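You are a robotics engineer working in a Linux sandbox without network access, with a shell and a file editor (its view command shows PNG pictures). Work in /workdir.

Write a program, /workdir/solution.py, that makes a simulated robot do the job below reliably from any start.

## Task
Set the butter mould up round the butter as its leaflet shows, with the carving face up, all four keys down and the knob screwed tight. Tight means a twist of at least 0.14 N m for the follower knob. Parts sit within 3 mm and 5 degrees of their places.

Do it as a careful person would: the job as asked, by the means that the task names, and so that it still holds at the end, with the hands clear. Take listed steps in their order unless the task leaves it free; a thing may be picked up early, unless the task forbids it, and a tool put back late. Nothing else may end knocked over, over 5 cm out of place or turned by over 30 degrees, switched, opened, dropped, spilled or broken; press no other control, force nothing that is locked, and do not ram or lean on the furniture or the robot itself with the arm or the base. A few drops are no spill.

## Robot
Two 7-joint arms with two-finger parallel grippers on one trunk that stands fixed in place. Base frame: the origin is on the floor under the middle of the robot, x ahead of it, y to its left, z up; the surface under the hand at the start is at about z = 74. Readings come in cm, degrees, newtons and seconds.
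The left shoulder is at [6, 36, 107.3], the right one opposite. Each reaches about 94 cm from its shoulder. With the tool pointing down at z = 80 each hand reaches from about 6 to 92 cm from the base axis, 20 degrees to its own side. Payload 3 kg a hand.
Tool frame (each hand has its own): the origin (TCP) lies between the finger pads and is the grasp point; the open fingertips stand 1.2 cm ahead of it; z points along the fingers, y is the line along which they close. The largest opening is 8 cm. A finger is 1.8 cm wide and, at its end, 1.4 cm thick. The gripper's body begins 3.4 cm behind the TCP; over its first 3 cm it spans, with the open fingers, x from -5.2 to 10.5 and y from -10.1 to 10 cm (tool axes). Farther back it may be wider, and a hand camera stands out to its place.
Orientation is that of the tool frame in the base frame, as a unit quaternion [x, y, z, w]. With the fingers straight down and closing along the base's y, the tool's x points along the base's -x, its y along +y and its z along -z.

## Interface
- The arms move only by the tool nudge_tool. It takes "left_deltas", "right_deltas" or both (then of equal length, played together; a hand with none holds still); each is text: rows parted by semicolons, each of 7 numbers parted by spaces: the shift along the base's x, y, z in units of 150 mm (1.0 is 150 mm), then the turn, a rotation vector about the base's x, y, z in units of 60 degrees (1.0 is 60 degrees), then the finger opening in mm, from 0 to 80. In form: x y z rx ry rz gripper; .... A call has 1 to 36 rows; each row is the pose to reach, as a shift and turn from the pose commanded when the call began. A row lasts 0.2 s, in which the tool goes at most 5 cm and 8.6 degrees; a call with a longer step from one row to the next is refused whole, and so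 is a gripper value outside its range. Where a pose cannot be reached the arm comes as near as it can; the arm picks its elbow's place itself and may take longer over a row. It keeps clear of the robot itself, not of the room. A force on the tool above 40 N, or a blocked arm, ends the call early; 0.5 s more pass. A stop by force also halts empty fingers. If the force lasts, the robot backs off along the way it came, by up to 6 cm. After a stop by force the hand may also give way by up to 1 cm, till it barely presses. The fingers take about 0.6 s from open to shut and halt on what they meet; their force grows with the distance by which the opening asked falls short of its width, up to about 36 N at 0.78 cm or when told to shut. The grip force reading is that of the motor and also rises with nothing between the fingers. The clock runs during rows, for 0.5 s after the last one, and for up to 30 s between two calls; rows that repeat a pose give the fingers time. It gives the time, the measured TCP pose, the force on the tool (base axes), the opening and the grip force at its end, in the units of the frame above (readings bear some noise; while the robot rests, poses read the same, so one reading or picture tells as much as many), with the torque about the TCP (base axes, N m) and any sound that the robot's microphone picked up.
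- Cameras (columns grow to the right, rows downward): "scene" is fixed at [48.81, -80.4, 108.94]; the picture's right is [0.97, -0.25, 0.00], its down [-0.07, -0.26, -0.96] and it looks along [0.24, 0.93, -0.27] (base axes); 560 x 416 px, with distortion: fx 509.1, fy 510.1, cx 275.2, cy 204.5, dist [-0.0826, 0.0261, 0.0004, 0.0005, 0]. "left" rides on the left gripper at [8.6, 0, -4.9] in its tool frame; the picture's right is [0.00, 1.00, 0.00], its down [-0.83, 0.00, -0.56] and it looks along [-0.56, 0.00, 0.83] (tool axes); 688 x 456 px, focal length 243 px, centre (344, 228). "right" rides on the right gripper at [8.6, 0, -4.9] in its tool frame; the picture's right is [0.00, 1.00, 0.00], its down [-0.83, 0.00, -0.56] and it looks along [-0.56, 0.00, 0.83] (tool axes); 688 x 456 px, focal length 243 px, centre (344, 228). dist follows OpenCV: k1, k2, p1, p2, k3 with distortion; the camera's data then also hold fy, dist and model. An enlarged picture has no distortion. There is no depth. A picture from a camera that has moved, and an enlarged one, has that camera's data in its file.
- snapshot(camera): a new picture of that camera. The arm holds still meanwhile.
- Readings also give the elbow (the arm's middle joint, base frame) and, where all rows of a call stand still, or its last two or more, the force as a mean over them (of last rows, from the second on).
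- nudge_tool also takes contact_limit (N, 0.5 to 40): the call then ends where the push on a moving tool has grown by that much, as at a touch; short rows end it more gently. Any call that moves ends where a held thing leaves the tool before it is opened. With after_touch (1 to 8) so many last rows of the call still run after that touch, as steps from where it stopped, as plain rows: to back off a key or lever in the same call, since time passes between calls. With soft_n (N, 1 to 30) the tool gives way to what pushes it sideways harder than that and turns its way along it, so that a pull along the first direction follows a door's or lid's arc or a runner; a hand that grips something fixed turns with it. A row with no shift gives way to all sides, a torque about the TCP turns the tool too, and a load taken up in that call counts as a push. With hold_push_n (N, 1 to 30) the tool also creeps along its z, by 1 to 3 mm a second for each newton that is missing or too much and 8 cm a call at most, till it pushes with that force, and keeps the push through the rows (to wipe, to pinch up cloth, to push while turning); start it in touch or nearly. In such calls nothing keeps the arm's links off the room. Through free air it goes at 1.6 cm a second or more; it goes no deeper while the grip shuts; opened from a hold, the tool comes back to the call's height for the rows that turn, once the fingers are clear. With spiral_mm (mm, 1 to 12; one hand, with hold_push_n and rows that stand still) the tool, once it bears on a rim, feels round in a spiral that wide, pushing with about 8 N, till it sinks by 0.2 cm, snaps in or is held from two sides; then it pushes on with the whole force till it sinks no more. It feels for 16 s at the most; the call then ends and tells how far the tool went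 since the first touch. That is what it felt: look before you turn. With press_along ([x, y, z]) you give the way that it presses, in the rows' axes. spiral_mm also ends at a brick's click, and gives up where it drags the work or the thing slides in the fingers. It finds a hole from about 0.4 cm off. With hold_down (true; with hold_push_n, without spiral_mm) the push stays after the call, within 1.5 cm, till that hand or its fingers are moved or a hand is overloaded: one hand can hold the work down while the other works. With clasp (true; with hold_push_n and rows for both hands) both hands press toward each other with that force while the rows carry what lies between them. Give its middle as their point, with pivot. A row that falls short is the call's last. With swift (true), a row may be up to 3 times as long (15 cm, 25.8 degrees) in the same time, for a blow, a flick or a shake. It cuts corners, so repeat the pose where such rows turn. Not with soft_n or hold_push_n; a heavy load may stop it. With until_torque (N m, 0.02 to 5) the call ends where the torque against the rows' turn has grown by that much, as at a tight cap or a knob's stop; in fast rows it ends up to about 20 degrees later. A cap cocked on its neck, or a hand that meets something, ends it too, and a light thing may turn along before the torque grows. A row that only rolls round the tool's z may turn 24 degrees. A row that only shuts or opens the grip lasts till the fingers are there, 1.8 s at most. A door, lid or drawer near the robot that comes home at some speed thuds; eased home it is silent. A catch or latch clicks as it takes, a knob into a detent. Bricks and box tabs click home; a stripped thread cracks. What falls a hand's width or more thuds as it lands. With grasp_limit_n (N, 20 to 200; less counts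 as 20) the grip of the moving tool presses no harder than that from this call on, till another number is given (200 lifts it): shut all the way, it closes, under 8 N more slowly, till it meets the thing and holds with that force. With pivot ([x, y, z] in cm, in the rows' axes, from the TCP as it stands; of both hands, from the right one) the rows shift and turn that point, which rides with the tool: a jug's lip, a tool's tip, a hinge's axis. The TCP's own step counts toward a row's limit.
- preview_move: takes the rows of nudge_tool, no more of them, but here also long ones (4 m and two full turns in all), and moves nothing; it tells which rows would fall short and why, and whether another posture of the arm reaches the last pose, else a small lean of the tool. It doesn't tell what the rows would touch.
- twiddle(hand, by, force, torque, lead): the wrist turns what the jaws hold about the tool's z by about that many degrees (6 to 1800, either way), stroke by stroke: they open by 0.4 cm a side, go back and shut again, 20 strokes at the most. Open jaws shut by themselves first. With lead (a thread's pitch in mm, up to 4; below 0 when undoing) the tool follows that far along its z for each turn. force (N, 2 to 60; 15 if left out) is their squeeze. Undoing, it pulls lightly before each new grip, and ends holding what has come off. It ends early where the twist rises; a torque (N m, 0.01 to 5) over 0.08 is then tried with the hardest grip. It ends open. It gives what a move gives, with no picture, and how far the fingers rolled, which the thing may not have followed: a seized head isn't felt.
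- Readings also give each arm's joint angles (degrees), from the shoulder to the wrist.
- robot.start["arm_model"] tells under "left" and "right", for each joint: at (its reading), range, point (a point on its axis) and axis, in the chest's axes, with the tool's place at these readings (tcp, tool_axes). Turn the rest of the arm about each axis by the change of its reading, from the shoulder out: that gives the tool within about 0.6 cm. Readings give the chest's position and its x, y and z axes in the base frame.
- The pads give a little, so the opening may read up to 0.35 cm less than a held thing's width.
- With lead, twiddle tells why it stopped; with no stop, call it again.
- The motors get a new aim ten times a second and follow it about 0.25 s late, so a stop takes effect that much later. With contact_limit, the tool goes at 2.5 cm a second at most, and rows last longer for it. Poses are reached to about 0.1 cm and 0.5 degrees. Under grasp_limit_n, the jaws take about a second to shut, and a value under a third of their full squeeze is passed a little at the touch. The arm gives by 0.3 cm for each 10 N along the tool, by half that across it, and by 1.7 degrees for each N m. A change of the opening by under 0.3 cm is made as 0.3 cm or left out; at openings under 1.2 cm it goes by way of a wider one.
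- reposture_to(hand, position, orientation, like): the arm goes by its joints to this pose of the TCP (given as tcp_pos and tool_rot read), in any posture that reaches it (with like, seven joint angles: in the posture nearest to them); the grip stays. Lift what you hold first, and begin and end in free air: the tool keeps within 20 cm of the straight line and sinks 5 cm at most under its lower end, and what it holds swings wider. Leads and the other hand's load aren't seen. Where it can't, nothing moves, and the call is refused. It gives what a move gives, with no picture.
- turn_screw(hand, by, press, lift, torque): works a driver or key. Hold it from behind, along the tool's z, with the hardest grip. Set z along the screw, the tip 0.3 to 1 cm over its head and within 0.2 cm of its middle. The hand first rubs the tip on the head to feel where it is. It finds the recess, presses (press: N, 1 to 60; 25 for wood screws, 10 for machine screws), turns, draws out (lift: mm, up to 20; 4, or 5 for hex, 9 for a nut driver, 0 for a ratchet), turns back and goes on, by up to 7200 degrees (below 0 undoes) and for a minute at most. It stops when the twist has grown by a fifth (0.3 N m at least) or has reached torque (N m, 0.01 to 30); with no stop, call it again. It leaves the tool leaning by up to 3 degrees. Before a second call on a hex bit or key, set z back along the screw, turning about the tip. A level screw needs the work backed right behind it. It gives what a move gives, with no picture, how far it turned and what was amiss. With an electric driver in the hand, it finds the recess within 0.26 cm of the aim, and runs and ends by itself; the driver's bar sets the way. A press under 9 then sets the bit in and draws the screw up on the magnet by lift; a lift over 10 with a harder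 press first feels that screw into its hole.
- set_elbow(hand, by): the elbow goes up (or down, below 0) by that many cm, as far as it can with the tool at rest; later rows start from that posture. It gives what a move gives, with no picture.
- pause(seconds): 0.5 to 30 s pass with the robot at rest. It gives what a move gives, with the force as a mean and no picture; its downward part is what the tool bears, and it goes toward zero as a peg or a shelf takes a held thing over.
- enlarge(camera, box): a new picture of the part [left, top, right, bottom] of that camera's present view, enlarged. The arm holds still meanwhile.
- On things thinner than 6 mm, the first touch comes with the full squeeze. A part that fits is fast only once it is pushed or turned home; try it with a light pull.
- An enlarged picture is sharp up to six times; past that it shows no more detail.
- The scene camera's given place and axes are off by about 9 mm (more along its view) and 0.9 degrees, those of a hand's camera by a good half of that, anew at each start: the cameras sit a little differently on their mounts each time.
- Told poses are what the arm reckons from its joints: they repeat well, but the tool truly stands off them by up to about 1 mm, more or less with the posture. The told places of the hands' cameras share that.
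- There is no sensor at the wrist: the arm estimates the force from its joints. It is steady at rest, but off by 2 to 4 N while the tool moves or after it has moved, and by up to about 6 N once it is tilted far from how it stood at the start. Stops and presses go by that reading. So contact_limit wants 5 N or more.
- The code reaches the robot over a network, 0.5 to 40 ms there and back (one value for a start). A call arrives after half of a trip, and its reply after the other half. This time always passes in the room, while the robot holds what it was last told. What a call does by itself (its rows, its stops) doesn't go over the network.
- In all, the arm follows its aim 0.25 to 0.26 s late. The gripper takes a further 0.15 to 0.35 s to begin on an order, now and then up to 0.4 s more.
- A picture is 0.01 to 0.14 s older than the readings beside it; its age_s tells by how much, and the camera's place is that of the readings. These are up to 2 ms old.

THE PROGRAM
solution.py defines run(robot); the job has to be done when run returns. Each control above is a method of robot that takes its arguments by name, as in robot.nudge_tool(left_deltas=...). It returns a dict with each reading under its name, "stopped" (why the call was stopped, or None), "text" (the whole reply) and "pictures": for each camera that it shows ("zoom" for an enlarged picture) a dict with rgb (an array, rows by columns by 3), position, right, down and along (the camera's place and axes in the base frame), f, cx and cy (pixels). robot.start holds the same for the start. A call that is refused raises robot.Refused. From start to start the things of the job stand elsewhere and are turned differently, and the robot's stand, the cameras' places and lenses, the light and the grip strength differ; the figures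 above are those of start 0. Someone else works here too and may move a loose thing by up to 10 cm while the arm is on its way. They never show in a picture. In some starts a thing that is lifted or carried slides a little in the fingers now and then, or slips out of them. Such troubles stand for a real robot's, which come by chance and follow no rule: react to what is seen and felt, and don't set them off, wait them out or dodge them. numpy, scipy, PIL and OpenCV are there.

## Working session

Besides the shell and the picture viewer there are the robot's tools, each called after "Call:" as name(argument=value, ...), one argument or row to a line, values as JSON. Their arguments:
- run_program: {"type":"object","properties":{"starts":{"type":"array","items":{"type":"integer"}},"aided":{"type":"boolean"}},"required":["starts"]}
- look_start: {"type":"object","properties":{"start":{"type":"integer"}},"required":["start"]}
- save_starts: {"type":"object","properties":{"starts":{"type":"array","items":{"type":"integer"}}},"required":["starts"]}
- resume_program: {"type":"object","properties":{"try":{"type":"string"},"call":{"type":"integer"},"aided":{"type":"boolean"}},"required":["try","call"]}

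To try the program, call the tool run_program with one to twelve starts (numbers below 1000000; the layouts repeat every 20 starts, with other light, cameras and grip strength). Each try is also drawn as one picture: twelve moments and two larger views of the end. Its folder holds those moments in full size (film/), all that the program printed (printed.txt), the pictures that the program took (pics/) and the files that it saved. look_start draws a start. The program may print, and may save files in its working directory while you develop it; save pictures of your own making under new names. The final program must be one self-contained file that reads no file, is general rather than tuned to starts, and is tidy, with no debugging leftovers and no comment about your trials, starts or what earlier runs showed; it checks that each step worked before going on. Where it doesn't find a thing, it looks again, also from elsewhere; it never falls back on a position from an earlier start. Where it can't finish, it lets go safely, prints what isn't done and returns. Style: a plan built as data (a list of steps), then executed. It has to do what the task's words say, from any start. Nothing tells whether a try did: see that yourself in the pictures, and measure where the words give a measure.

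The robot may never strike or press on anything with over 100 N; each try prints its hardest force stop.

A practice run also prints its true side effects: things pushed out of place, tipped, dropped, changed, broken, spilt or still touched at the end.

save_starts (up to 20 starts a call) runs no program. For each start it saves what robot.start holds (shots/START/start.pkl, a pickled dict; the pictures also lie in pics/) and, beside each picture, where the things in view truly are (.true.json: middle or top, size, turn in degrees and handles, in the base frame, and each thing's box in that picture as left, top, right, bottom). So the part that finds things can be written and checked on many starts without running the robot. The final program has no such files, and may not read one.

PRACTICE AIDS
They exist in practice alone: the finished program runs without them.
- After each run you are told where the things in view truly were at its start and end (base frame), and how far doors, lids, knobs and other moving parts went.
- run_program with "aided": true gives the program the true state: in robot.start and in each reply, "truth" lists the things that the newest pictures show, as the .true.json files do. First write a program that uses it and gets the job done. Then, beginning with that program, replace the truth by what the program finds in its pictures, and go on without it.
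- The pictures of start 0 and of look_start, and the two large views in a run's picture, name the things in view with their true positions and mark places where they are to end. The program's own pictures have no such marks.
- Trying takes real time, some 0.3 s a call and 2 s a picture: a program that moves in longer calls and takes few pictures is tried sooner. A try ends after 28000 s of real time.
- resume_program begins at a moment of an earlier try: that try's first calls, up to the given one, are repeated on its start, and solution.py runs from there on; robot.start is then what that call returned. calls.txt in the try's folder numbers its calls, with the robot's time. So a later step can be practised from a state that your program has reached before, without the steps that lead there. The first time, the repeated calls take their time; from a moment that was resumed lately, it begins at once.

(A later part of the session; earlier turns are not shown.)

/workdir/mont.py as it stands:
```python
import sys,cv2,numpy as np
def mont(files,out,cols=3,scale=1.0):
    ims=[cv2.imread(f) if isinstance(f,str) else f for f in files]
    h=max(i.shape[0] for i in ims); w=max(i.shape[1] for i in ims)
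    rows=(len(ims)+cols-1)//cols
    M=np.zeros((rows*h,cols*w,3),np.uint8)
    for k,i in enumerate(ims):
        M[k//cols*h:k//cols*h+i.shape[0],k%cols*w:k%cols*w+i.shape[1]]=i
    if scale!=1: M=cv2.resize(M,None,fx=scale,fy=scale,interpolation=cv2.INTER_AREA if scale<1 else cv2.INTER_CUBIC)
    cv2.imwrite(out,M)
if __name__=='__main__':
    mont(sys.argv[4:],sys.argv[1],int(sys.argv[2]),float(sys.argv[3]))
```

```bash
cd /workdir && cat src/d_arm.py src/e_grasp.py
```

```text
# ---------------------------------------------------------------- the arms

DOWN = np.diag([-1.0, 1.0, -1.0])
LENS = pose((8.6, 0, -4.9), rot(Y, -34) @ rot(Z, 90))
UPPER_ARM, FOREARM, FOREARM_DROOP, WRIST_BACK, WRIST_ASIDE = 32.66, 39.28, 12.1, 20.7, 8.8
ROW_UNITS = np.repeat([15.0, 60.0], 3)


class Trouble(Exception):
    """Something did not go as planned."""


def square_to(v, axis):
    return unit(v - (v @ axis) * axis)


def lean_and_yaw(T):
    """The tool's orientation as a yaw of the downward tool and then a lean (a rotation vector)."""
    lean = unit(np.cross(-Z, T[:3, 2])) * np.degrees(np.arccos(np.clip(-T[2, 2], -1, 1)))
    return lean, yaw_of(rot(lean, -1.0) @ T[:3, :3] @ DOWN)


def tool_at(p, yaw=0.0, lean=(0, 0, 0)):
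    return pose(p, rot(lean, 1.0) @ rot(Z, yaw) @ DOWN)


def backed(T, by):
    return shifted(T, -by * T[:3, 2])


class Hand:
    def __init__(self, robot, name, readings):
        self.robot, self.name, self.readings = robot, name, readings
        self.side = 1 if name == "left" else -1
        chest = pose(readings["chest position"], np.transpose(readings["chest axes"]))
        self.shoulder = apply(chest, readings["arm_model"][name]["point"][0])
        self.aim, self.opening = self.tool, min(self.gap, 8.0)
        self.mount = Mount()
        self.held, self.hold, self.width = None, None, 0.0

    @property
    def tool(self):
        return pose(self.readings[self.name + "_tcp_pos"], Rotation.from_quat(self.readings[self.name + "_tool_rot"]).as_matrix())

    @property
    def gap(self):
        return self.readings[self.name + "_finger_gap"]

    @property
    def force(self):
        return np.array(self.readings[self.name + "_ft_force"])

    def bodies(self, T):
        return gripper(T, self.opening) + ([(self.held.shape, T @ self.hold)] if self.held else [])

    def posture(self, T):
        """With the elbow up: the wrist's distance from the shoulder, and the angles of the last three joints."""
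        z = T[:3, 2]
        flange = T[:3, 3] - WRIST_BACK * z - self.shoulder
        back = square_to(-flange, z)
        for _ in range(3):
            wrist = flange + WRIST_ASIDE * back
            stretch = size(wrist)
            dip = np.arccos(min(1.0, (FOREARM ** 2 + stretch ** 2 - UPPER_ARM ** 2) / (2 * FOREARM * stretch)))
            dip += np.radians(FOREARM_DROOP)
            forearm = np.cos(dip) * wrist / stretch - np.sin(dip) * square_to(Z, wrist / stretch)
            back = square_to(-forearm, z)
        twist = self.side * np.degrees(np.arctan2(back @ T[:3, 1], back @ T[:3, 0]))
        roll, bend = np.degrees(np.arccos(np.clip([square_to(z, forearm) @ square_to(-Z, forearm), forearm @ z], -1, 1)))
        return stretch, roll, bend, (twist + 225) % 360 - 225

    def reaches(self, T, spare=0.0):
        stretch, roll, bend, twist = self.posture(T)
        return 30 < stretch < 71.2 - spare and roll < 70 + bend / 2 and 25 < bend < 150 and -188 < twist < 98

    def take_in(self, reply):
        self.readings.update(reply)
        if self.held:
            self.held.move_to(self.tool @ self.hold)
        return reply

    def follow(self, poses, **options):
        """Goes through the poses, one a row; returns why it was stopped, or None."""
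        while poses:
            count = 1
            while count < min(len(poses), 36) and size(step_between(self.aim, poses[count])[3:]) < 170:
                count += 1
            rows = [np.r_[step_between(self.aim, T) / ROW_UNITS, 10 * self.opening] for T in poses[:count]]
            text = "; ".join(" ".join(f"{v:.5f}" for v in row) for row in rows)
            stopped = self.take_in(self.robot.nudge_tool(**{self.name + "_deltas": text}, **options))["stopped"]
            self.aim = self.tool if stopped else poses[count - 1]
            if stopped:
                return stopped
            poses = poses[count:]
        return None

    def route(self, stations, pace):
        return [T for A, B in zip((self.aim,) + stations, stations) for T in self.way(A, B, pace)]

    def way(self, A, B, pace=4.0):
        """Poses from A to B along a straight line, turning the way that the last joint allows."""
        (lean_a, yaw_a), (lean_b, yaw_b) = lean_and_yaw(A), lean_and_yaw(B)
        twist = self.side * (self.posture(B)[3] - self.posture(A)[3])
        turn = yaw_b - yaw_a + 360 * round((twist - yaw_b + yaw_a) / 360)
        count = int(max(size(B[:3, 3] - A[:3, 3]) / pace, (abs(turn) + size(lean_b - lean_a)) / min(8.0, 5 * pace))) + 1
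        return [tool_at(A[:3, 3] + u * (B[:3, 3] - A[:3, 3]), yaw_a + u * turn, lean_a + u * (lean_b - lean_a))
                for u in np.arange(1, count + 1) / count]

    def feel(self, *stations, limit=8.0, pace=0.5):
        """Goes slowly by way of the stations and stops at a touch; returns whether it was stopped."""
        return self.follow(self.route(stations, pace), contact_limit=limit) is not None

    def go(self, *stations, pace=4.0):
        """Goes through free air by way of the stations."""
        for _ in range(3):
            stopped = self.follow(self.route(stations, pace))
            if stopped:
                raise Trouble(f"the {self.name} hand {stopped}")
            miss = step_between(self.tool, stations[-1])
            if size(miss[:3]) < 0.2 and size(miss[3:]) < 1.0:
                return
            self.aim, stations = self.tool, stations[-1:]
        raise Trouble(f"the {self.name} hand did not get where it was sent")

    def grip(self, opening, **options):
        self.opening = float(np.clip(opening, 0, 8))
        self.follow([self.aim], **options)

    def grip_gently(self, width, force):
        """Shuts step by step on something soft until it is held with that force."""
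        self.grip(width - 0.15)
        while self.readings[self.name + "_grip_force"] < force and self.opening > width - 2.0:
            self.grip(self.opening - 0.3)

    def view(self, other, points=None):
        """A picture of this hand's camera: enlarged round the points, if any are given."""
        blockers = fingers(self.tool, self.gap) + gripper(other.tool, other.gap)
        if points is not None:
            wide = self.robot.start["pictures"][self.name]
            q = apply(inv(self.tool @ LENS), points)
            pixels = q[:, :2] / np.maximum(q[:, 2:], 0.1) * wide["f"] + [wide["cx"], wide["cy"]]
            frame = np.array(np.shape(wide["rgb"])[1::-1])
            low, high = np.clip(pixels.min(0) - 20, 0, frame), np.clip(pixels.max(0) + 20, 0, frame)
            share = max(0.25, ((high - low) / frame).max())
            if share < 0.8:
                corner = np.clip((low + high - share * frame) / 2, 0, (1 - share) * frame)
                window = [int(v) for v in np.r_[corner, corner + share * frame]]
                return View(self.robot.enlarge(camera=self.name, box=window)["pictures"]["zoom"], self.mount, blockers)
        return View(self.robot.snapshot(camera=self.name)["pictures"][self.name], self.mount, blockers)


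def viewpoint(target, distance, heading, slant=22.0):
    """The tool pose whose camera sees the target clear of the fingers, its line of sight slanting toward the heading."""
    R = rot(Z, heading) @ rot(Y, -slant) @ rot(Z, 90) @ rot(X, 180)
    return pose(target - distance * R[:, 2], R @ rot(X, -12)) @ inv(LENS)


# ---------------------------------------------------------------- choosing grasps

ROUND = circle(1, 0, 12)[:6]

# Where a part can be pinched: the TCP's deepest place, the closing axis, the width and a cost.
# It is fitted with one of the first sort; those of the second only serve to pick it up when it lies otherwise.
PINCHES = {
    "end": ([((0, 0, 6.5), X, 1.8, 0)],
            [((0, 0, 2.4), Y, 6.0, 0), ((0, 0, 3.7), Z, 7.4, 2), ((0, 0, 1.8), X, 1.8, 1)]),
    "side": ([((x, 0, 5.55), Y, 1.4, abs(x)) for x in (0, -2, 2)],
             [((x, 0, 3.2), Z, 6.4, abs(x) / 4) for x in (0, -4.5, 4.5)] + [((x, 0, 1.0), Y, 1.4, 1) for x in (-3, 3)]),
    "key": ([((0, 0, 4.45), X, 2.2, 0), ((0, 0, 4.45), Y, 0.8, 2)],
            [((0, 0, 1.6), X, 0.8, 0), ((0, 0, 1.6), Y, 0.8, 0)]),
    "plate": ([((x, 0, 0.7), Y, 5.8, abs(x) / 3) for x in (0, -2, 2)],
              [((x, 0, 0.5), Y, 5.8, 0) for x in (0, -3, 3)] + [((x, 0, 0.6), Z, 1.2, 0) for x in (-3, 3)]),
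    "butter": ([((x, 0, 2.6), Y, 5.4, 2 * abs(x)) for x in (0, -1, 1)],
               [((0, 0, 2.1), Z, 4.2, 0), ((0, 0, 1.6), Y, 5.4, 0)]),
    "follower": ([((x, 0, 1.75), Y, 2.0, abs(x)) for x in (0, -2, 2)],
                 [((x, 0, 0.6), Y, 5.8, 0) for x in (0, -3, 3)]),
    "knob": ([((0, 0, 3.3), across, 3.6, 0) for across in ROUND],
             [((0, 0, 0.6), across, 2.4, 0) for across in ROUND]),
}
HALF_TURN = [flat(0, 0, 0, yaw) for yaw in (0, 180)]
SYMMETRIES = {kind: HALF_TURN for kind in PINCHES}
SYMMETRIES["knob"] = [flat(0, 0, 0, yaw) for yaw in range(0, 360, 30)]
APPROACH = 4.5


class Grasp:
    """The tool's pose in a part's frame. The roll is a slant of the pads that lasts only till the part comes free."""

    def __init__(self, T, width, cost, roll=0.0, opening=None):
        self.T, self.width, self.cost, self.roll, self.opening = T, width, cost, roll, opening

    def tool(self, part_pose):
        return part_pose @ self.T @ pose(R=rot(X, self.roll))


def grasps(kind, for_fitting):
    pitches = range(-180, 180, 15) if not for_fitting else (0,) if kind == "knob" else range(-30, 31, 10)
    for point, across, width, cost in PINCHES[kind][0 if for_fitting else 1]:
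        along = Y if across is Z else -Z
        for closing, pitch, back in itertools.product((across, -across), pitches, (0, 0.5, 0.95)):
            R = np.c_[np.cross(closing, along), closing, along] @ rot(Y, pitch)
            yield Grasp(backed(pose(point, R), back), width, cost + 2 * back + for_fitting * abs(pitch) / 8)


def room_for(tool, gap, obstacles):
    """The gap between the gripper and the obstacles or the table."""
    hand = gripper(tool, gap)
    return min(lowest(hand) - TABLE, clearance(hand, obstacles, 1.0))


def opening_for(grasp, part_pose, part, obstacles):
    """The widest of a few openings with which the hand can come in, or None."""
    tool = grasp.tool(part_pose)
    if clearance(gripper(grasp.T, grasp.width + 0.3), [(part.shape, np.eye(4))], 1.0) < 0.1:
        return None
    for spare in (2.4, 1.5, 0.8):
        opening = min(8.0, grasp.width + spare + 2.5 * np.sin(np.radians(abs(grasp.roll))))
        if all(room_for(backed(tool, by), opening, obstacles + [(part.shape, part_pose)]) > 0.15 for by in (0, 1.5, APPROACH)):
            return opening
    return None


class Target:
    """A part's place on its base, and the stations (shifts from that place) through which it comes in."""

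    def __init__(self, base, place, stations):
        self.base, self.place, self.stations = base, place, stations

    def pose(self, shift=(0, 0, 0)):
        return self.base.T @ shifted(self.place, shift)

    def turned_for(self, hand, part, grasp, obstacles):
        """This target with the part turned so that the hand can fit it with that grasp, or None."""
        options = []
        for symmetry in SYMMETRIES[part.kind]:
            target = Target(self.base, self.place @ symmetry, self.stations)
            tools = [target.pose(shift) @ grasp.T for shift in [(0, 0, 0), 12 * Z] + self.stations]
            if all(hand.reaches(tool) for tool in tools):
                camera_outside = size((apply(tools[0], LENS[:3, 3]) - self.base.p)[:2])
                options.append((abs(hand.posture(tools[0])[3] + 45) / 100 - camera_outside / 4, tools, target))
        for _, tools, target in sorted(options, key=lambda option: option[0]):
            if all(room_for(tool, grasp.width + 0.6, obstacles) > 0.1 for tool in tools):
                return target
        return None


def picks(hands, part, obstacles, for_fitting, wanted):
    """Yields each hand and grasp that can take the part where it lies and is wanted, the best first."""
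    options = []
    for grasp, roll in itertools.product(grasps(part.kind, for_fitting), (0, -6, 6, -12, 12, -19, 19, -27, 27)):
        slanted = Grasp(grasp.T, grasp.width, grasp.cost + abs(roll) / 3, roll)
        tool = slanted.tool(part.T)
        lean = size(lean_and_yaw(tool)[0])
        if lean < 62:
            options += [(slanted.cost + lean / 20 + size(part.p - hand.shoulder) / 5, hand, slanted, tool) for hand in hands]
    for _, hand, grasp, tool in sorted(options, key=lambda option: option[0]):
        if hand.reaches(tool) and hand.reaches(shifted(tool, 10 * Z)):
            grasp.opening = opening_for(grasp, part.T, part, obstacles)
            if grasp.opening and wanted(hand, grasp):
                yield hand, grasp


def meeting_pose(giver, given, taker, taken):
    """A pose in mid-air at which both hands can hold the part, each coming from its own side; or None."""
    apart = unit((taken.T - given.T)[:3, 2]) * giver.side
    mean = (taken.T + given.T)[:3, 2]
    down = square_to(mean + 0.01 * given.T[:3, 0], apart)
    for lean in (20, 0, 40, 60, 90, 120, 150, 180, 210, 240, 270, 300, 330):
        for yaw in (0, -20, 20):
            R = rot(Z, yaw) @ rot(Y, -lean) @ DOWN @ np.array([np.cross(apart, down), apart, down])
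            T = pose(np.array([58, 0, TABLE + 27]) - R @ taken.T[:3, 3], R)
            tools = ((giver, T @ given.T), (taker, T @ taken.T), (taker, backed(T @ taken.T, 10)))
            if all(hand.reaches(tool) and tool[2, 2] < 0.1 for hand, tool in tools):
                return T
    return None


def handover(giver, given, taker, part, target, obstacles):
    """The taker's grasp and the meeting pose for passing the part on so that it can be fitted, or None."""
    holding = gripper(given.T, given.width) + gripper(given.T, given.width + 1.0)
    for taken in sorted(grasps(part.kind, True), key=lambda grasp: grasp.cost):
        taken.opening = min(8.0, taken.width + 1.8)
        coming = gripper(taken.T, taken.width) + gripper(taken.T, taken.opening) + gripper(backed(taken.T, 3), taken.opening)
        if taken.T[:3, 2] @ given.T[:3, 2] < 0.4:
            meeting = meeting_pose(giver, given, taker, taken)
            if meeting is not None and clearance(coming, holding, 1.0) > 0.35 and target.turned_for(taker, part, taken, obstacles):
                return taken, meeting
    return None
```

```bash
cd /workdir && cat src/f_bench.py src/g_job.py src/h_run.py; cat dev/hooks.py dev/mk.sh
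```

```text
# ---------------------------------------------------------------- keeping track of things

SURE = 0.68
WORK_AREA = np.array([66.0, 0.0, TABLE])


class Bench:
    """The two hands, and all that is known of the things on the table."""

    def __init__(self, robot):
        readings = dict(robot.start)
        self.hands = [Hand(robot, name, readings) for name in ("left", "right")]
        self.things = []

    def other(self, hand):
        return self.hands[hand is self.hands[0]]

    def all(self, kind):
        return [t for t in self.things if t.kind == kind]

    def besides(self, thing):
        return [t for t in self.things if t is not thing and t not in thing.riders]

    def carrier(self, part):
        return next((t for t in self.things if part in t.riders), None)

    def loosen(self, part):
        if self.carrier(part):
            self.carrier(part).riders.remove(part)

    # ------------------------------------------------ getting about

    def travel(self, hand, T):
        """Goes to T by way of a level above everything on the table, with the other hand out of the way."""
        if not self.other(hand).held:
            self.park(self.other(hand))
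        self.cross(hand, T)

    def cross(self, hand, T):
        tops = [apply(t.T, t.shape.corners)[:, 2].max() for t in self.things if t.kind != "leaflet" and t is not hand.held]
        hang = max(P[2, 3] - lowest(hand.bodies(P)) for P in [hand.aim] + hand.way(hand.aim, T))
        level = max(tops + [TABLE + 10]) + 2.0 + hang
        start, end = [shifted(P, max(0.0, level - P[2, 3]) * Z) for P in (hand.aim, T)]
        hand.go(start, end, pace=3.0 if hand.held else 4.0)
        if end[2, 3] > T[2, 3] and hand.feel(T):
            raise Trouble(f"the {hand.name} hand met something on its way down")

    def park(self, hand):
        place = tool_at((52, 44 * hand.side, TABLE + 32))
        if size(step_between(hand.aim, place)) > 2:
            self.cross(hand, place)

    def view(self, hand, *things):
        points = np.vstack([t.centre + corners(*[t.shape.radius * 0.7 + 1.5] * 3) for t in things]) if things else None
        return hand.view(self.other(hand), points)

    def look_at(self, point, distance, turn=0, slant=22, hand=None):
        """Brings a camera to where it sees the point, turned that far from the line from its shoulder."""
        hand = hand or min(self.hands, key=lambda h: size(point - h.shoulder))
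        out = (point - hand.shoulder) * [1, 1, 0]
        heading = np.degrees(np.arctan2(out[1], out[0])) - turn * hand.side
        tools = [viewpoint(point - short * unit(out), distance, heading, slant) for short in range(0, 60, 2)]
        tool = next((T for T in tools if hand.reaches(T, 2.0)), None)
        if tool is None:
            raise Trouble("no camera can be brought there")
        hand.opening = 8.0
        self.travel(hand, tool)
        return hand

    # ------------------------------------------------ finding

    def overviews(self, turn=0):
        views = []
        for hand in self.hands:
            hand.opening = 8.0
            self.cross(hand, viewpoint(WORK_AREA + 27 * hand.side * Y, 46, -turn * hand.side, 10 if turn == 0 else 22))
        for hand in self.hands:
            views.append(self.view(hand))
        return views

    def best_in(self, views, kind, others, middle=None, reach=(32, 36)):
        """The likeliest thing of that kind in any of the views, and how sure it is."""
        found = [(0.0, None)]
        for view in views:
            around = middle if middle is not None else np.r_[WORK_AREA[0] + 22 * (kind == "leaflet"), 0.6 * view.eye[1]]
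            results = search(view, kind, around, reach, others)
            if kind == "rack":
                results = [(settle([view], rack, others), rack) for _, bare in results[:2] for rack in filled_racks(bare)]
            found += results
        return max(found, key=lambda result: result[0])

    def survey(self):
        """Finds everything, and works out how the hands' cameras truly sit."""
        missing = ["rack", "sole", "board", "leaflet", "plate", "butter", "follower", "knob"]
        for turn in (0, 40, -40):
            views = self.overviews(turn)
            for kind in list(missing):
                sureness, thing = self.best_in(views, kind, self.things)
                if sureness > (0.5 if kind in FITTINGS else SURE):
                    self.things += [thing] + thing.riders
                    missing.remove(kind)
            if set(missing) <= {"board", "leaflet"}:
                break
        else:
            raise Trouble("not found: " + ", ".join(missing))
        for hand, view in zip(self.hands, views):
            self.calibrate(hand, view)
        for thing in self.things:
            if thing.kind not in FITTINGS[:3] and not self.carrier(thing):
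                settle(views, thing, self.things)

    def calibrate(self, hand, overview):
        sole, views = self.all("sole")[0], [overview]
        for _ in range(3):
            for turn, slant in ((0, 25), (80, 30), (170, 12)):
                views.append(self.view(self.look_at(sole.centre, 27, turn, slant, hand)))
            priors = {t: on_table(t, 1.0) for t in self.things if t.kind in FITTINGS[:3]}
            fit(views, priors, self.things, (1.2, 0.8) + COARSE, calibrate=True)
            if all(share_found(*fit([v], {t: Prior(t.T, 1e-3, 1e-3) for t in priors}, self.things, (0.1,)).values()) > 0.55
                   for v in views[-3:]):
                return
            hand.mount.error, views = np.zeros(6), []
            for thing in priors:
                self.relocate(thing)
        raise Trouble(f"the {hand.name} camera's pictures do not agree")

    def confirm(self, view, thing):
        """Refits a thing near where it was; returns whether it is still there."""
        carrier, before = self.carrier(thing) or thing, (self.carrier(thing) or thing).T
        prior = on_table(carrier, 0.5) if carrier.kind in FITTINGS else Prior(before, 0.5, 4.0)
        support = fit([view], {carrier: prior}, self.things, (0.5, 0.3) + FINE[1:])
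        there = share_found(*support.values()) > 0.55 and support[thing][0] > 0.45 * support[thing][1]
        if not there:
            carrier.move_to(before)
        return there

    def relocate(self, thing):
        """Looks for a thing that is not where it was: first near there, then all over the table."""
        carrier = self.carrier(thing)
        if carrier:
            self.relocate(carrier)
            if self.confirm(self.view(self.look_at(thing.centre, 24), thing), thing):
                return
            self.loosen(thing)
        others, last = self.besides(thing), thing.centre
        for near, turn in ((True, 0), (True, 90), (False, 0), (True, 170), (False, 40)):
            if near:
                views = [self.view(self.look_at(last * [1, 1, 0] + TABLE * Z, 22 + thing.shape.radius, turn, 12))]
                sureness, found = self.best_in(views, thing.kind, others, last, (16, 16))
            else:
                sureness, found = self.best_in(self.overviews(turn), thing.kind, others)
            if sureness > 0.55:
                thing.move_to(min((found.T @ S for S in HALF_TURN), key=lambda T: size(step_between(T, thing.T)[3:])))
                view = self.view(self.look_at(thing.centre, 18 + thing.shape.radius, 90 if turn < 90 else 0), thing)
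                if settle([view], thing, others) > SURE:
                    return
        raise Trouble(f"the {thing.kind} cannot be found")


def filled_racks(bare):
    """The rack with its parts in their slots, both ways round."""
    for S in HALF_TURN:
        rack = Thing("rack", bare.T @ S)
        rack.riders = [Thing(kind, rack.T @ slot) for kind, slots in RACK_SLOTS.items() for slot in slots]
        yield rack


# ---------------------------------------------------------------- the job

# The stations through which each part comes in, as shifts from its place; y counts outward.
STATIONS = {"end": [(0, 0, 4.0), (0, 0, 1.5)],
            "plate": [(0, 0, 9.0), (0, 0, 7.3), (0, 0, 0.9)],
            "butter": [(0, 0, 7.5), (0, 0, 1.0)],
            "side": [(0, 4.8, 8.0), (0, 4.8, 1.0), (0, 4.2, 0.1)],
            "key": [(0, 0, 6.5), (0, 0, 3.3)],
            "follower": [(0, 0, 4.0), (0, 0, 1.8)],
            "knob": [(0, 0, 3.5), (0, 0, 1.3)]}
REACH = 78.5
BUTTER_GRIP_N = 4.5
KNOB_TORQUE_NM = 0.22


class Job(Bench):
    def __init__(self, robot):
        super().__init__(robot)
        self.robot, self.fitted = robot, {}

    @property
    def sole(self):
        return self.all("sole")[0]

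    def target(self, kind, number):
        place = PLACES[kind][number]
        stations = [np.multiply(shift, (1, np.sign(place[1, 3]), 1)) for shift in STATIONS[kind]]
        if kind == "knob":
            return Target(self.fitted["follower", 0], inv(PLACES["follower"][0]) @ place, stations)
        return Target(self.sole, place, stations)

    # ------------------------------------------------ the sole

    def overreach(self, T):
        """How far the farthest place on a sole at T lies beyond easy reach of the hand that serves it."""
        left, right = self.hands
        spots = [(left, p) for p in apply(T, np.r_[corners(7.9, 4.9, 0), corners(0, 8.5, 0)])] + [(right, T[:3, 3])]
        return max(size((p - hand.shoulder)[:2]) for hand, p in spots) - REACH

    def free_slide(self, obstacles):
        """The shortest slide of the sole into reach that keeps it off the obstacles, or None."""
        sole, options = self.sole, []
        room = min(0.6, clearance(bodies([sole]), obstacles) - 0.1)
        for direction in circle(1, 0, 72):
            slides = [d * direction for d in np.arange(1.0, 32.0)]
            ends = [i for i, slide in enumerate(slides) if self.overreach(shifted(sole.T, slide)) < -0.7]
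            if ends:
                gaps = [clearance([(sole.shape, shifted(sole.T, slide))], obstacles, 4.0) for slide in slides[ends[0]::-2]]
                if min(gaps) > room:
                    options.append((ends[0] - 2 * gaps[0], slides[ends[0]]))
        return min(options, key=lambda option: option[0])[1] if options else None

    def bring_sole_near(self):
        """Slides the sole over the table, with two fingertips in its recess, until all its places are in reach."""
        sole = self.sole
        for _ in range(4):
            if self.overreach(sole.T) < 0:
                return
            slide = self.free_slide(bodies(self.besides(sole)))
            if slide is None:
                slide = self.free_slide(bodies([t for t in self.besides(sole) if t.kind in FITTINGS]))
            if slide is None:
                raise Trouble("the sole is out of reach and hemmed in")
            presses = [(hand, flat(x, 0, 3.75) @ pose(R=rot(Z, yaw) @ DOWN @ rot(Y, pitch)))
                       for pitch in (0, -15, 15, -30, 30) for x in (0, -2.5, 2.5) for yaw in (90, -90)
                       for hand in sorted(self.hands, key=lambda h: size(sole.p - h.shoulder))]
            hand, press = next(((h, P) for h, P in presses if h.reaches(sole.T @ P) and h.reaches(shifted(sole.T @ P, slide))), (None, None))
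            if hand is None:
                raise Trouble("the sole is out of reach")
            hand.opening = 5.0
            self.travel(hand, shifted(sole.T @ press, 10 * Z))
            if self.confirm(self.view(hand), sole):
                hand.feel(shifted(sole.T @ press, 1.5 * Z), shifted(sole.T @ press, -0.1 * Z))
                hand.follow(hand.way(hand.aim, shifted(hand.aim, slide), 0.5), hold_push_n=13)
                hand.aim = hand.tool
                sole.move_to(shifted(sole.T, (hand.tool - sole.T @ press)[:3, 3] * [1, 1, 0]))
                hand.go(shifted(hand.aim, 14 * Z))
                if settle([self.view(hand)], sole, self.things) > SURE:
                    continue
            self.relocate(sole)
        raise Trouble("the sole does not slide into reach")

    # ------------------------------------------------ picking up

    def choose_pick(self, part, target):
        obstacles = bodies(self.besides(part))
        if part.kind == "knob":
            level = square_to(np.cross(Z, part.T[:3, 2]) + 0.05 * part.T[:3, 0], part.T[:3, 2])
            part.T = pose(part.p, np.c_[level, np.cross(part.T[:3, 2], level), part.T[:3, 2]])
        options = itertools.chain(
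            picks(self.hands, part, obstacles, True, lambda hand, grasp: target.turned_for(hand, part, grasp, obstacles)),
            picks(self.hands, part, obstacles, False, lambda hand, grasp: handover(hand, grasp, self.other(hand), part, target, obstacles)))
        for choice in options:
            return choice
        raise Trouble(f"the {part.kind} lies where no hand can take it")

    def come_over(self, part, target):
        """Brings a hand to just short of the part, looking at it on the way; returns the hand and its grasp."""
        for _ in range(6):
            hand, grasp = self.choose_pick(part, target)
            hand.opening = grasp.opening
            self.travel(hand, shifted(backed(grasp.tool(part.T), APPROACH), 7 * Z))
            if self.confirm(self.view(hand, part), part):
                if hand.feel(backed(grasp.tool(part.T), APPROACH)):
                    raise Trouble(f"something is in the way to the {part.kind}")
                if self.confirm(self.view(hand, part), part):
                    if hand.reaches(grasp.tool(part.T), -0.3) and opening_for(grasp, part.T, part, bodies(self.besides(part))):
                        return hand, grasp
                    continue
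            self.relocate(part)
        raise Trouble(f"no grasp on the {part.kind} holds up")

    def close_on(self, hand, part, grasp):
        """Goes in, shuts the fingers and checks that the part is between them."""
        tool = grasp.tool(part.T)
        if hand.feel(backed(tool, 2.5), tool) and size((hand.tool - tool)[:3, 3]) > 0.3:
            raise Trouble(f"the fingers met something at the {part.kind}")
        if part.kind == "butter":
            hand.grip_gently(grasp.width + 2.5 * np.sin(np.radians(abs(grasp.roll))), BUTTER_GRIP_N)
        else:
            hand.grip(0)
        if not -0.45 < hand.gap - grasp.width < 0.25 + abs(grasp.roll) / 25:
            raise Trouble(f"the fingers missed the {part.kind}")
        self.loosen(part)
        hand.held, hand.hold, hand.width = part, inv(hand.tool) @ part.T, grasp.width

    def pick(self, part, target):
        hand, grasp = self.come_over(part, target)
        self.close_on(hand, part, grasp)
        if hand.feel(shifted(hand.aim, 2.0 * Z), limit=18):
            raise Trouble(f"the {part.kind} does not come free")
        hand.go(shifted(hand.aim, 6.0 * Z), pace=2.0)
        self.measure_hold(hand, self.view(hand, part), [inv(grasp.T), hand.hold])
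        return hand

    def measure_hold(self, hand, view, guesses=()):
        """Sees how the part lies in the fingers, which it may have slid in or left."""
        part, tool, results = hand.held, hand.tool, []
        if hand.gap < hand.width - 0.7:
            raise Trouble(f"the {part.kind} has slipped out")
        guesses = list(guesses) or [hand.hold]
        slid = [pose((x, 0, z), rot(Y, pitch)) @ guesses[0]
                for pitch in (0, -15, 15, -30, 30) for x, z in ((0, 0.6), (-0.8, 0), (0.8, 0))]
        for holds, tolerances in ((guesses, FINE), (slid, COARSE[1:])):
            for hold in holds:
                part.T = tool @ hold
                prior = Prior(part.T, (0.4, 0.15, 0.4), (8.0 if part.kind == "butter" else 1.5, 6.0, 2.0), tool[:3, :3])
                results.append((share_found(fit([view], {part: prior}, self.things, tolerances)[part]), part.T))
            share, T = max(results, key=lambda result: result[0])
            if share > 0.6:
                break
        if share < 0.35:
            raise Trouble(f"the {part.kind} cannot be made out in the fingers")
        part.T, hand.hold = T, inv(tool) @ T

    def pass_on(self, giver, target):
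        """Hands the part over, so that the other hand holds it as it has to be fitted."""
        part, taker = giver.held, self.other(giver)
        given = Grasp(inv(giver.hold), giver.width, 0)
        plan = handover(giver, given, taker, part, target, bodies(self.besides(part)))
        if not plan:
            raise Trouble(f"the {part.kind} cannot be handed over")
        taken, meeting = plan
        self.travel(giver, meeting @ given.T)
        taker.opening = taken.opening
        self.cross(taker, backed(taken.tool(part.T), 10))
        self.measure_hold(giver, self.view(giver, part))
        if taker.feel(backed(taken.tool(part.T), APPROACH)) or not self.confirm(self.view(taker, part), part):
            raise Trouble(f"the {part.kind} is not where the {taker.name} hand expects it")
        giver.hold = inv(giver.tool) @ part.T
        self.close_on(taker, part, taken)
        giver.held = None
        giver.grip(giver.width + 1.0)
        giver.feel(backed(giver.aim, 4.0))
        giver.go(backed(giver.aim, 10.0))
        self.park(giver)
        self.measure_hold(taker, self.view(taker, part), [inv(taken.T)])
        return taker

    # ------------------------------------------------ fitting

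    def measure(self, hand, target):
        """Sees the held part and its base in one picture."""
        view = self.view(hand, hand.held) if hand.held.shape.radius < 4 else self.view(hand)
        self.measure_hold(hand, view)
        if not self.confirm(view, self.sole):
            raise Trouble("the mould is not where it was")
        if target.base is not self.sole:
            fit([view], {target.base: Prior(target.base.T, 0.1, 0.5)}, self.things)

    def bring_in(self, hand, target):
        """Takes the held part through its stations, correcting at each."""
        def tool(shift):
            return target.pose(shift) @ inv(hand.hold)

        self.travel(hand, tool(target.stations[0]))
        self.measure(hand, target)
        for here, there in zip(target.stations, target.stations[1:]):
            if hand.feel(tool(here), tool(there)):
                raise Trouble(f"the {hand.held.kind} met something on its way in")
            self.measure(hand, target)

    def push_home(self, hand, target):
        """The last stretch; where the part lands on a rim it is drawn back and tried a little to the side."""
        last = np.array(target.stations[-1])
        inward = -np.eye(3)[np.abs(last).argmax()] * np.sign(last[np.abs(last).argmax()])
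        for aside in (0 * X, 0 * X, 0.1 * X, -0.1 * X, 0.1 * np.cross(X, inward), -0.1 * np.cross(X, inward)):
            start, home = last + aside, last + aside + (0.15 - last @ inward) * inward
            hand.feel(*[target.pose(shift) @ inv(hand.hold) for shift in (start, home)], limit=10, pace=0.25)
            self.measure(hand, target)
            if (apply(inv(target.base.T), hand.held.p) - target.place[:3, 3]) @ inward > -0.14:
                return
            hand.feel(target.pose(last) @ inv(hand.hold), limit=15)
            self.measure(hand, target)
        raise Trouble(f"the {hand.held.kind} does not go home")

    def screw_down(self, hand, target):
        """Sets the knob on the follower's stud and turns it tight."""
        hand.feel(*[target.pose(shift) @ inv(hand.hold) for shift in (target.stations[-1], (0, 0, 0))], limit=5, pace=0.12)
        knob, hand.held = hand.held, None
        for _ in range(3):
            reply = hand.take_in(self.robot.twiddle(hand=hand.name, by=1440, force=20, torque=KNOB_TORQUE_NM, lead=2.0))
            hand.aim, hand.opening = hand.tool, hand.gap
            log(reply["text"])
            knob.T = hand.tool @ hand.hold
            break

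    def let_go(self, hand):
        hand.held = None
        hand.grip(hand.width + 0.9)
        hand.feel(backed(hand.aim, 2.5))
        hand.go(shifted(hand.aim, 4.0 * Z))

    def misfit(self, views, part, target):
        """How far a part is seen to lie from its place, as a share of what the job allows."""
        part.T = min((target.pose() @ S for S in SYMMETRIES[part.kind]), key=lambda T: size(step_between(T, part.T)[3:]))
        goal = part.T
        support = fit(views, {part: Prior(goal, 0.3, 2.0)}, self.things)[part]
        off = step_between(goal, part.T)
        middle = size(part.centre - apply(goal, part.shape.centre))
        return max(middle / 0.3, size(off[3:]) / 5.0, 0.45 / max(share_found(support), 0.01))

    def fit_part(self, kind, number):
        target = self.target(kind, number)
        part = self.fitted.get((kind, number)) or self.next_part(kind)
        hand = self.pick(part, target)
        for _ in range(3):
            turned = target.turned_for(hand, part, Grasp(inv(hand.hold), hand.width, 0), bodies(self.besides(part)))
            if turned and (hand.hold[2, 2] < (-0.99 if kind == "knob" else -0.7)):
                break
            hand = self.pass_on(hand, target)
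        else:
            raise Trouble(f"the {kind} cannot be brought to its place")
        self.bring_in(hand, turned)
        (self.screw_down if kind == "knob" else self.push_home)(hand, turned)
        self.let_go(hand)
        view = self.view(hand, part)
        self.confirm(view, self.sole)
        if self.misfit([view], part, turned) > 0.9:
            raise Trouble(f"the {kind} is not in its place")
        if kind in RACK_SLOTS:
            part.T = turned.pose()
        self.sole.riders.append(part)
        self.fitted[kind, number] = part

    def next_part(self, kind):
        """A part of that kind that is not fitted yet, a loose one first."""
        spare = [t for t in self.all(kind) if t not in self.fitted.values()]
        return min(spare, key=lambda t: self.carrier(t) is not None)


PLAN = [("survey",), ("bring_sole_near",),
        ("fit_part", "end", 0), ("fit_part", "end", 1),
        ("fit_part", "plate", 0),
        ("fit_part", "butter", 0),
        ("fit_part", "side", 0), ("fit_part", "side", 1),
        ("fit_part", "key", 0), ("fit_part", "key", 1), ("fit_part", "key", 2), ("fit_part", "key", 3),
        ("fit_part", "follower", 0),
        ("fit_part", "knob", 0)]


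def run(robot):
    job = Job(robot)
    for action, *details in PLAN:
        getattr(job, action)(*details)
    for hand in job.hands:
        job.park(hand)

# ======== dev hooks
import pickle, time, functools, traceback, copy
np.set_printoptions(precision=2,suppress=True,linewidth=200)
KIND={'mould sole':'sole','mould end':'end','mould side':'side','mould key':'key','carved print plate':'plate','butter block':'butter','mould follower':'follower','follower knob':'knob','mould rack':'rack','mould parts board':'board','mould leaflet':'leaflet'}
_f=open('log.txt','w'); _p=open('log.pkl','wb'); G={'job':None,'n':0,'depth':0,'calls':0,'truth':None,'view':None}
def log(*a): print(' '*G['depth'],*a,file=_f,flush=True)
def fmt(a):
    if isinstance(a,Thing): return '%s@%s/%.0f/t%.0f'%(a.kind,a.centre,yaw_of(a.T),tilt_of(a.T))
    if isinstance(a,Hand): return a.name
    if isinstance(a,Grasp): return 'G(p%s z%s y%s w%.1f r%d o%s)'%(a.T[:3,3],a.T[:3,2],a.T[:3,1],a.width,a.roll,a.opening)
    if isinstance(a,View): return 'v%d'%a.n
    if isinstance(a,(float,np.floating)): return '%.2f'%a
    if isinstance(a,np.ndarray): return str(a[:3,3] if a.shape==(4,4) else a)
    if isinstance(a,(list,tuple)): return '['+','.join(map(fmt,a[:3]))+']'
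    if isinstance(a,(str,int,bool,np.bool_)) or a is None: return str(a)
    return '.'
def trace(cls,name,pre=False,post=None):
    f=getattr(cls,name)
    @functools.wraps(f)
    def g(self,*a,**k):
        if pre: log('>',name,*map(fmt,a),'call',G['calls'],'t',G['job'].hands[0].readings['t']); G['depth']+=1
        t0=time.process_time()
        try: r=f(self,*a,**k)
        except Trouble as e:
            if not getattr(e,'seen',0): log('!!',name,e); e.seen=1
            raise
        finally: G['depth']-=pre
        dt=time.process_time()-t0
        if post: log(name,post(self,a,r),'(%.0fs)'%dt if dt>3 else '')
        return r
    setattr(cls,name,g)
def vs_truth(t):
    c=[np.array(x['centre']) for x in (G['truth'] or []) if KIND.get(x['name'])==t.kind]
    return 'true%+s'%(min(c,key=lambda q:size(q-t.centre))-t.centre) if c else ''
_fit=fit
def fit(views,priors,others=(),*a,**k):
    before={t:t.T for t in priors}; r=_fit(views,priors,others,*a,**k); G['support']=r; G['step']={t:step_between(before[t],t.T) for t in priors}; return r
def sup(): return ' '.join('%s %.0f/%.0f'%(t.kind[:3],*s) for t,s in G['support'].items() if s[1]>0)
def flush_view():
    if G['view']:
        d=G['view']; d['after']=[(t.kind,t.T) for t in G['job'].things]; pickle.dump(d,_p); _p.flush(); G['view']=None
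_view=Hand.view
def view(self,other,points=None):
    flush_view(); v=_view(self,other,points); v.n=G['n']; G['n']+=1
    G['view']=dict(tag=v.n,hand=self.name,told=v.told,f=v.f,middle=v.middle,rgb=cv2.imencode('.png',v.rgb)[1],tool=self.tool,gap=self.gap,otool=other.tool,ogap=other.gap,mount=self.mount.error.copy(),before=[(t.kind,t.T) for t in G['job'].things],truth=G['truth'],held=self.held and G['job'].things.index(self.held))
    return v
Hand.view=view
_take=Hand.take_in
def take_in(self,reply):
    flush_view(); r=_take(self,reply); n=self.name
    extra=[l[:150] for l in r['text'].split('\n') if not l.startswith(('left_','right_','t:','chest','left joints','right joints'))]
    if extra or G.get('verbose'): log('   *',n,self.tool[:3,3],'F',r[n+'_ft_force'],'gap',self.gap,r[n+'_grip_force'],extra)
    return r
Hand.take_in=take_in
class Spy:
    def __init__(s,r): s.r=r; s.start=r.start; s.Refused=r.Refused
    def __getattr__(s,name):
        def call(**k):
            G['calls']+=1; r=getattr(s.r,name)(**k)
            if r.get('truth'): G['truth']=r['truth']
            return r
        return call
_init=Job.__init__
def init(self,robot): G['job']=self; _init(self,robot)
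Job.__init__=init
for n in('fit_part','survey','bring_sole_near','relocate','pass_on','push_home','screw_down','recover','inspect'):
    if hasattr(Job,n): trace(Job,n,True)
trace(Job,'best_in',post=lambda s,a,r:'%s %.2f %s'%(a[1],r[0],fmt(r[1])))
trace(Job,'calibrate',post=lambda s,a,r:'%s %s %s'%(a[0].name,a[0].mount.error,sup()))
trace(Job,'confirm',post=lambda s,a,r:'%s %s %s step%s %s %s'%(fmt(a[0]),r,fmt(a[1]),list(G['step'].values())[0],sup(),vs_truth(a[1])))
trace(Job,'measure_hold',post=lambda s,a,r:'%s tcp%s lean%s %s %s'%(fmt(a[1]),inv(a[0].hold)[:3,3],inv(a[0].hold)[:3,2],sup(),vs_truth(a[0].held)))
trace(Job,'measure',post=lambda s,a,r:'  off%s F%s'%(step_between(a[1].place,inv(a[1].base.T)@a[0].held.T),a[0].force))
trace(Job,'choose_pick',post=lambda s,a,r:'%s %s J%s'%(fmt(a[0]),fmt(r),np.array(r[0].posture(r[1].tool(a[0].T)))))
trace(Job,'free_slide',post=lambda s,a,r:fmt(r))
trace(Job,'misfit',post=lambda s,a,r:'%s %.2f %s %s %s'%(fmt(a[0]),r,list(G['step'].values())[0],sup(),vs_truth(a[1])))
trace(Hand,'grip',post=lambda s,a,r:'%s %.2f gap %.2f N %.1f'%(s.name,s.opening,s.gap,s.readings[s.name+'_grip_force']))
_run=run
def run(robot):
    try: _run(Spy(robot))
    except Exception as e:
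        log(traceback.format_exc()); print('EXC',repr(e)[:200])
    flush_view(); log('end, calls',G['calls'],'cpu %.0f'%time.process_time())
#!/bin/bash
# usage: dev/mk.sh 'a-d' extra.py...   builds solution.py
cd /workdir; r=$1; shift
cat src/[$r]_*.py "$@" > solution.py
python3 -m py_compile solution.py && wc -l solution.py
```

```bash
cd /workdir && cat dev/vt.py dev/lay.py; cat runs/010_start0/log.txt | cut -c1-260; ls runs/010_start0 runs/010_start0/film | head -40
```

```text
import sys,pickle,time,glob
sys.path.insert(0,'/workdir')
for f in sorted(glob.glob('/workdir/src/[a-g]_*.py')): exec(compile(open(f).read(),f,'exec'))
from mont import mont
np.set_printoptions(precision=3,suppress=True,linewidth=170)
KIND={'mould sole':'sole','mould end':'end','mould side':'side','mould key':'key','carved print plate':'plate','butter block':'butter','mould follower':'follower','follower knob':'knob','mould rack':'rack','mould parts board':'board','mould leaflet':'leaflet'}
TR=pickle.load(open('/workdir/truths.pkl','rb'))
def true_things(lst):
    out=[]
    for t in lst:
        if t['name'] in KIND:
            c=t['centre']; out.append(Thing(KIND[t['name']],flat(c[0],c[1],c[2]-t['size'][2]/2,t['yaw'])))
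            out[-1].tilt=t['tilt']
    return out
def draw(v,things,scale=1,others=(),gain=1.0):
    im=cv2.resize(np.clip(255*(v.rgb[...,::-1]/255.)**(1/gain),0,255).astype(np.uint8),None,fx=scale,fy=scale,interpolation=cv2.INTER_CUBIC)
    for t in things:
        i=v.edge_points(t,list(things)+list(others))
        for p in v.project(apply(t.T,t.shape.points[i])):
            q=(p+0.5)*scale-0.5
            cv2.circle(im,(int(q[0]*16),int(q[1]*16)),14,(0,255,0),-1,cv2.LINE_AA,4)
    return im
def load_views(path,mounts):
    out=[]
    for l in pickle.load(open(path,'rb')):
        h=l['cam']
        if h=='scene': continue
        v=View(l['pic'],mounts[h],fingers(pose(*l['poses'][h]),l['gaps'][h])); v.tag=l['tag']; v.hand=h; v.log=l; out.append(v)
    return out

def start_views(s):
    d=pickle.load(open(f'/workdir/shots/{s}/start.pkl','rb'))
    return [View(d['pictures'][h],Mount(),fingers(pose(d[h+'_tcp_pos'],Rotation.from_quat(d[h+'_tool_rot']).as_matrix()),8)) for h in('left','right')]

def load_log(path,mounts=None):
    mounts=mounts or {'left':Mount(),'right':Mount()}
    out=[]
    for l in pickle.load(open(path,'rb')):
        T=l['told']; pic=dict(right=T[:3,0],down=T[:3,1],along=T[:3,2],position=T[:3,3],f=l['f'],cx=l['middle'][0]+0.5,cy=l['middle'][1]+0.5,rgb=l['rgb'])
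        v=View(pic,mounts[l['hand']],fingers(l['tool'],l['gap'])+gripper(l['otool'],l['ogap'])); v.tag=l['tag']; v.hand=l['hand']; v.log=l; out.append(v)
    return out
exec(open('/workdir/dev/vt.py').read())
for s in range(20):
    tt=true_things(TR[s]); g=lambda k:[t for t in tt if t.kind==k] or [None]
    so=g('sole')[0]
    L=np.array([6,36]);R=np.array([6,-36])
    keys=[(so.T@k)[:2,3] for k in PLACES['key']]
    f=lambda t:'-' if t is None else '(%.0f,%.0f,%4.0f,t%2d)'%(t.p[0],t.p[1],yaw_of(t.T),t.tilt)
    lf=[t for t in TR[s] if t['name']=='mould leaflet']
    print('%2d'%s,'sole',f(so),'Lkey %.0f Rkey %.0f Lc %.0f Rc %.0f'%(max(size(k-L) for k in keys),max(size(k-R) for k in keys),size(so.p[:2]-L),size(so.p[:2]-R)),'rack',f(g('rack')[0]),'board',f(g('board')[0]),'but',f(g('butter')[0]),'%.0f'%size(g('butter')[0].p[:2]-R),'pl',f(g('plate')[0]),'fo',f(g('follower')[0]),'kn',f(g('knob')[0]), lf[0]['centre'][:2] if lf else None)
print({t['name'] for s in TR for t in TR[s]})
 > survey call 0 t 0.0
  best_in rack 0.79 rack@[71.32 25.82 75.16]/-91/t0 (5s)
  best_in sole 0.91 sole@[74.13 -1.2  75.4 ]/90/t0 (3s)
  best_in board 0.70 board@[ 70.43 -25.76  74.59]/92/t0 
  best_in leaflet 0.84 leaflet@[97.87 -4.42 87.25]/-92/t0 (4s)
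  best_in plate 0.94 plate@[ 70.92 -25.75  76.19]/92/t4 
  best_in butter 0.92 butter@[ 79.05 -21.99  77.2 ]/88/t1 
  best_in follower 0.86 follower@[ 56.21 -28.63  77.17]/141/t7 
  best_in knob 0.96 knob@[60.29 16.47 77.27]/164/t90 
  calibrate left [-0.15 -0.38  0.45 -0.06 -0.16 -0.24] rac 119/123 end 164/181 end 154/175 sid 116/138 sid 77/96 key 51/61 key 50/62 key 51/61 key 49/63 sol 222/292 boa 37/82 
  calibrate right [ 0.18 -0.02  0.24 -0.27  0.24  0.38] rac 93/97 end 59/66 sid 64/77 sid 22/28 key 49/60 key 48/61 key 49/61 key 52/62 sol 251/292 boa 83/116 (4s)
 > bring_sole_near call 19 t 60.3
  free_slide [-10.96  -0.96   0.  ] 
  confirm v8 True sole@[74.5  -0.89 75.41]/90/t0 step[-0.   -0.   -0.02 -0.1  -0.06 -0.01] sol 261/290 true[ 0.1  -0.01 -0.01] 
  > relocate sole@[64.03 -1.38 75.41]/90/t0 call 26 t 79.4
   best_in sole 0.80 sole@[65.59 -1.37 75.42]/90/t0 
  free_slide [-1.97 -0.35  0.  ] 
  confirm v12 True sole@[65.56 -1.39 75.38]/90/t0 step[-0.03 -0.02 -0.04  0.02 -0.    0.02] sol 234/290 true[ 0.14 -0.01  0.02] 
  > relocate sole@[64.69 -1.39 75.39]/90/t0 call 37 t 101.5
   best_in sole 0.80 sole@[65.53 -1.35 75.41]/90/t0 
  free_slide [-1.99 -0.17  0.  ] 
  confirm v16 True sole@[65.53 -1.39 75.4 ]/90/t0 step[-0.02  0.03  0.    0.04  0.01 -0.04] sol 233/290 true[ 0.07 -0.01 -0.  ] 
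  > relocate sole@[64.63 -1.4  75.39]/90/t0 call 48 t 123.1
   best_in sole 0.79 sole@[65.45 -1.39 75.42]/90/t0 
  free_slide [-0.98  0.17  0.  ] 
  confirm v20 True sole@[65.43 -1.39 75.38]/90/t0 step[-0.06  0.   -0.04  0.03  0.   -0.03] sol 233/290 true[ 0.07 -0.01  0.02] 
  !! bring_sole_near the sole does not slide into reach
 Traceback (most recent call last):
  File "solution.py", line 1488, in run
    try: _run(Spy(robot))
         ~~~~^^^^^^^^^^^^
  File "solution.py", line 1406, in run
    getattr(job, action)(*details)
    ~~~~~~~~~~~~~~~~~~~~^^^^^^^^^^
  File "solution.py", line 1432, in g
    try: r=f(self,*a,**k)
           ~^^^^^^^^^^^^^
  File "solution.py", line 1202, in bring_sole_near
    raise Trouble("the sole does not slide into reach")
<run_path>.Trouble: the sole does not slide into reach

 end, calls 59 cpu 42
runs/010_start0:
calls.txt
film
film.png
log.pkl
log.txt
pics
printed.txt
solution.py

runs/010_start0/film:
00_0s.png
01_37s.png
02_49s.png
03_67s.png
04_72s.png
05_85s.png
06_93s.png
07_107s.png
08_115s.png
09_128s.png
10_136s.png
11_144s.png
```

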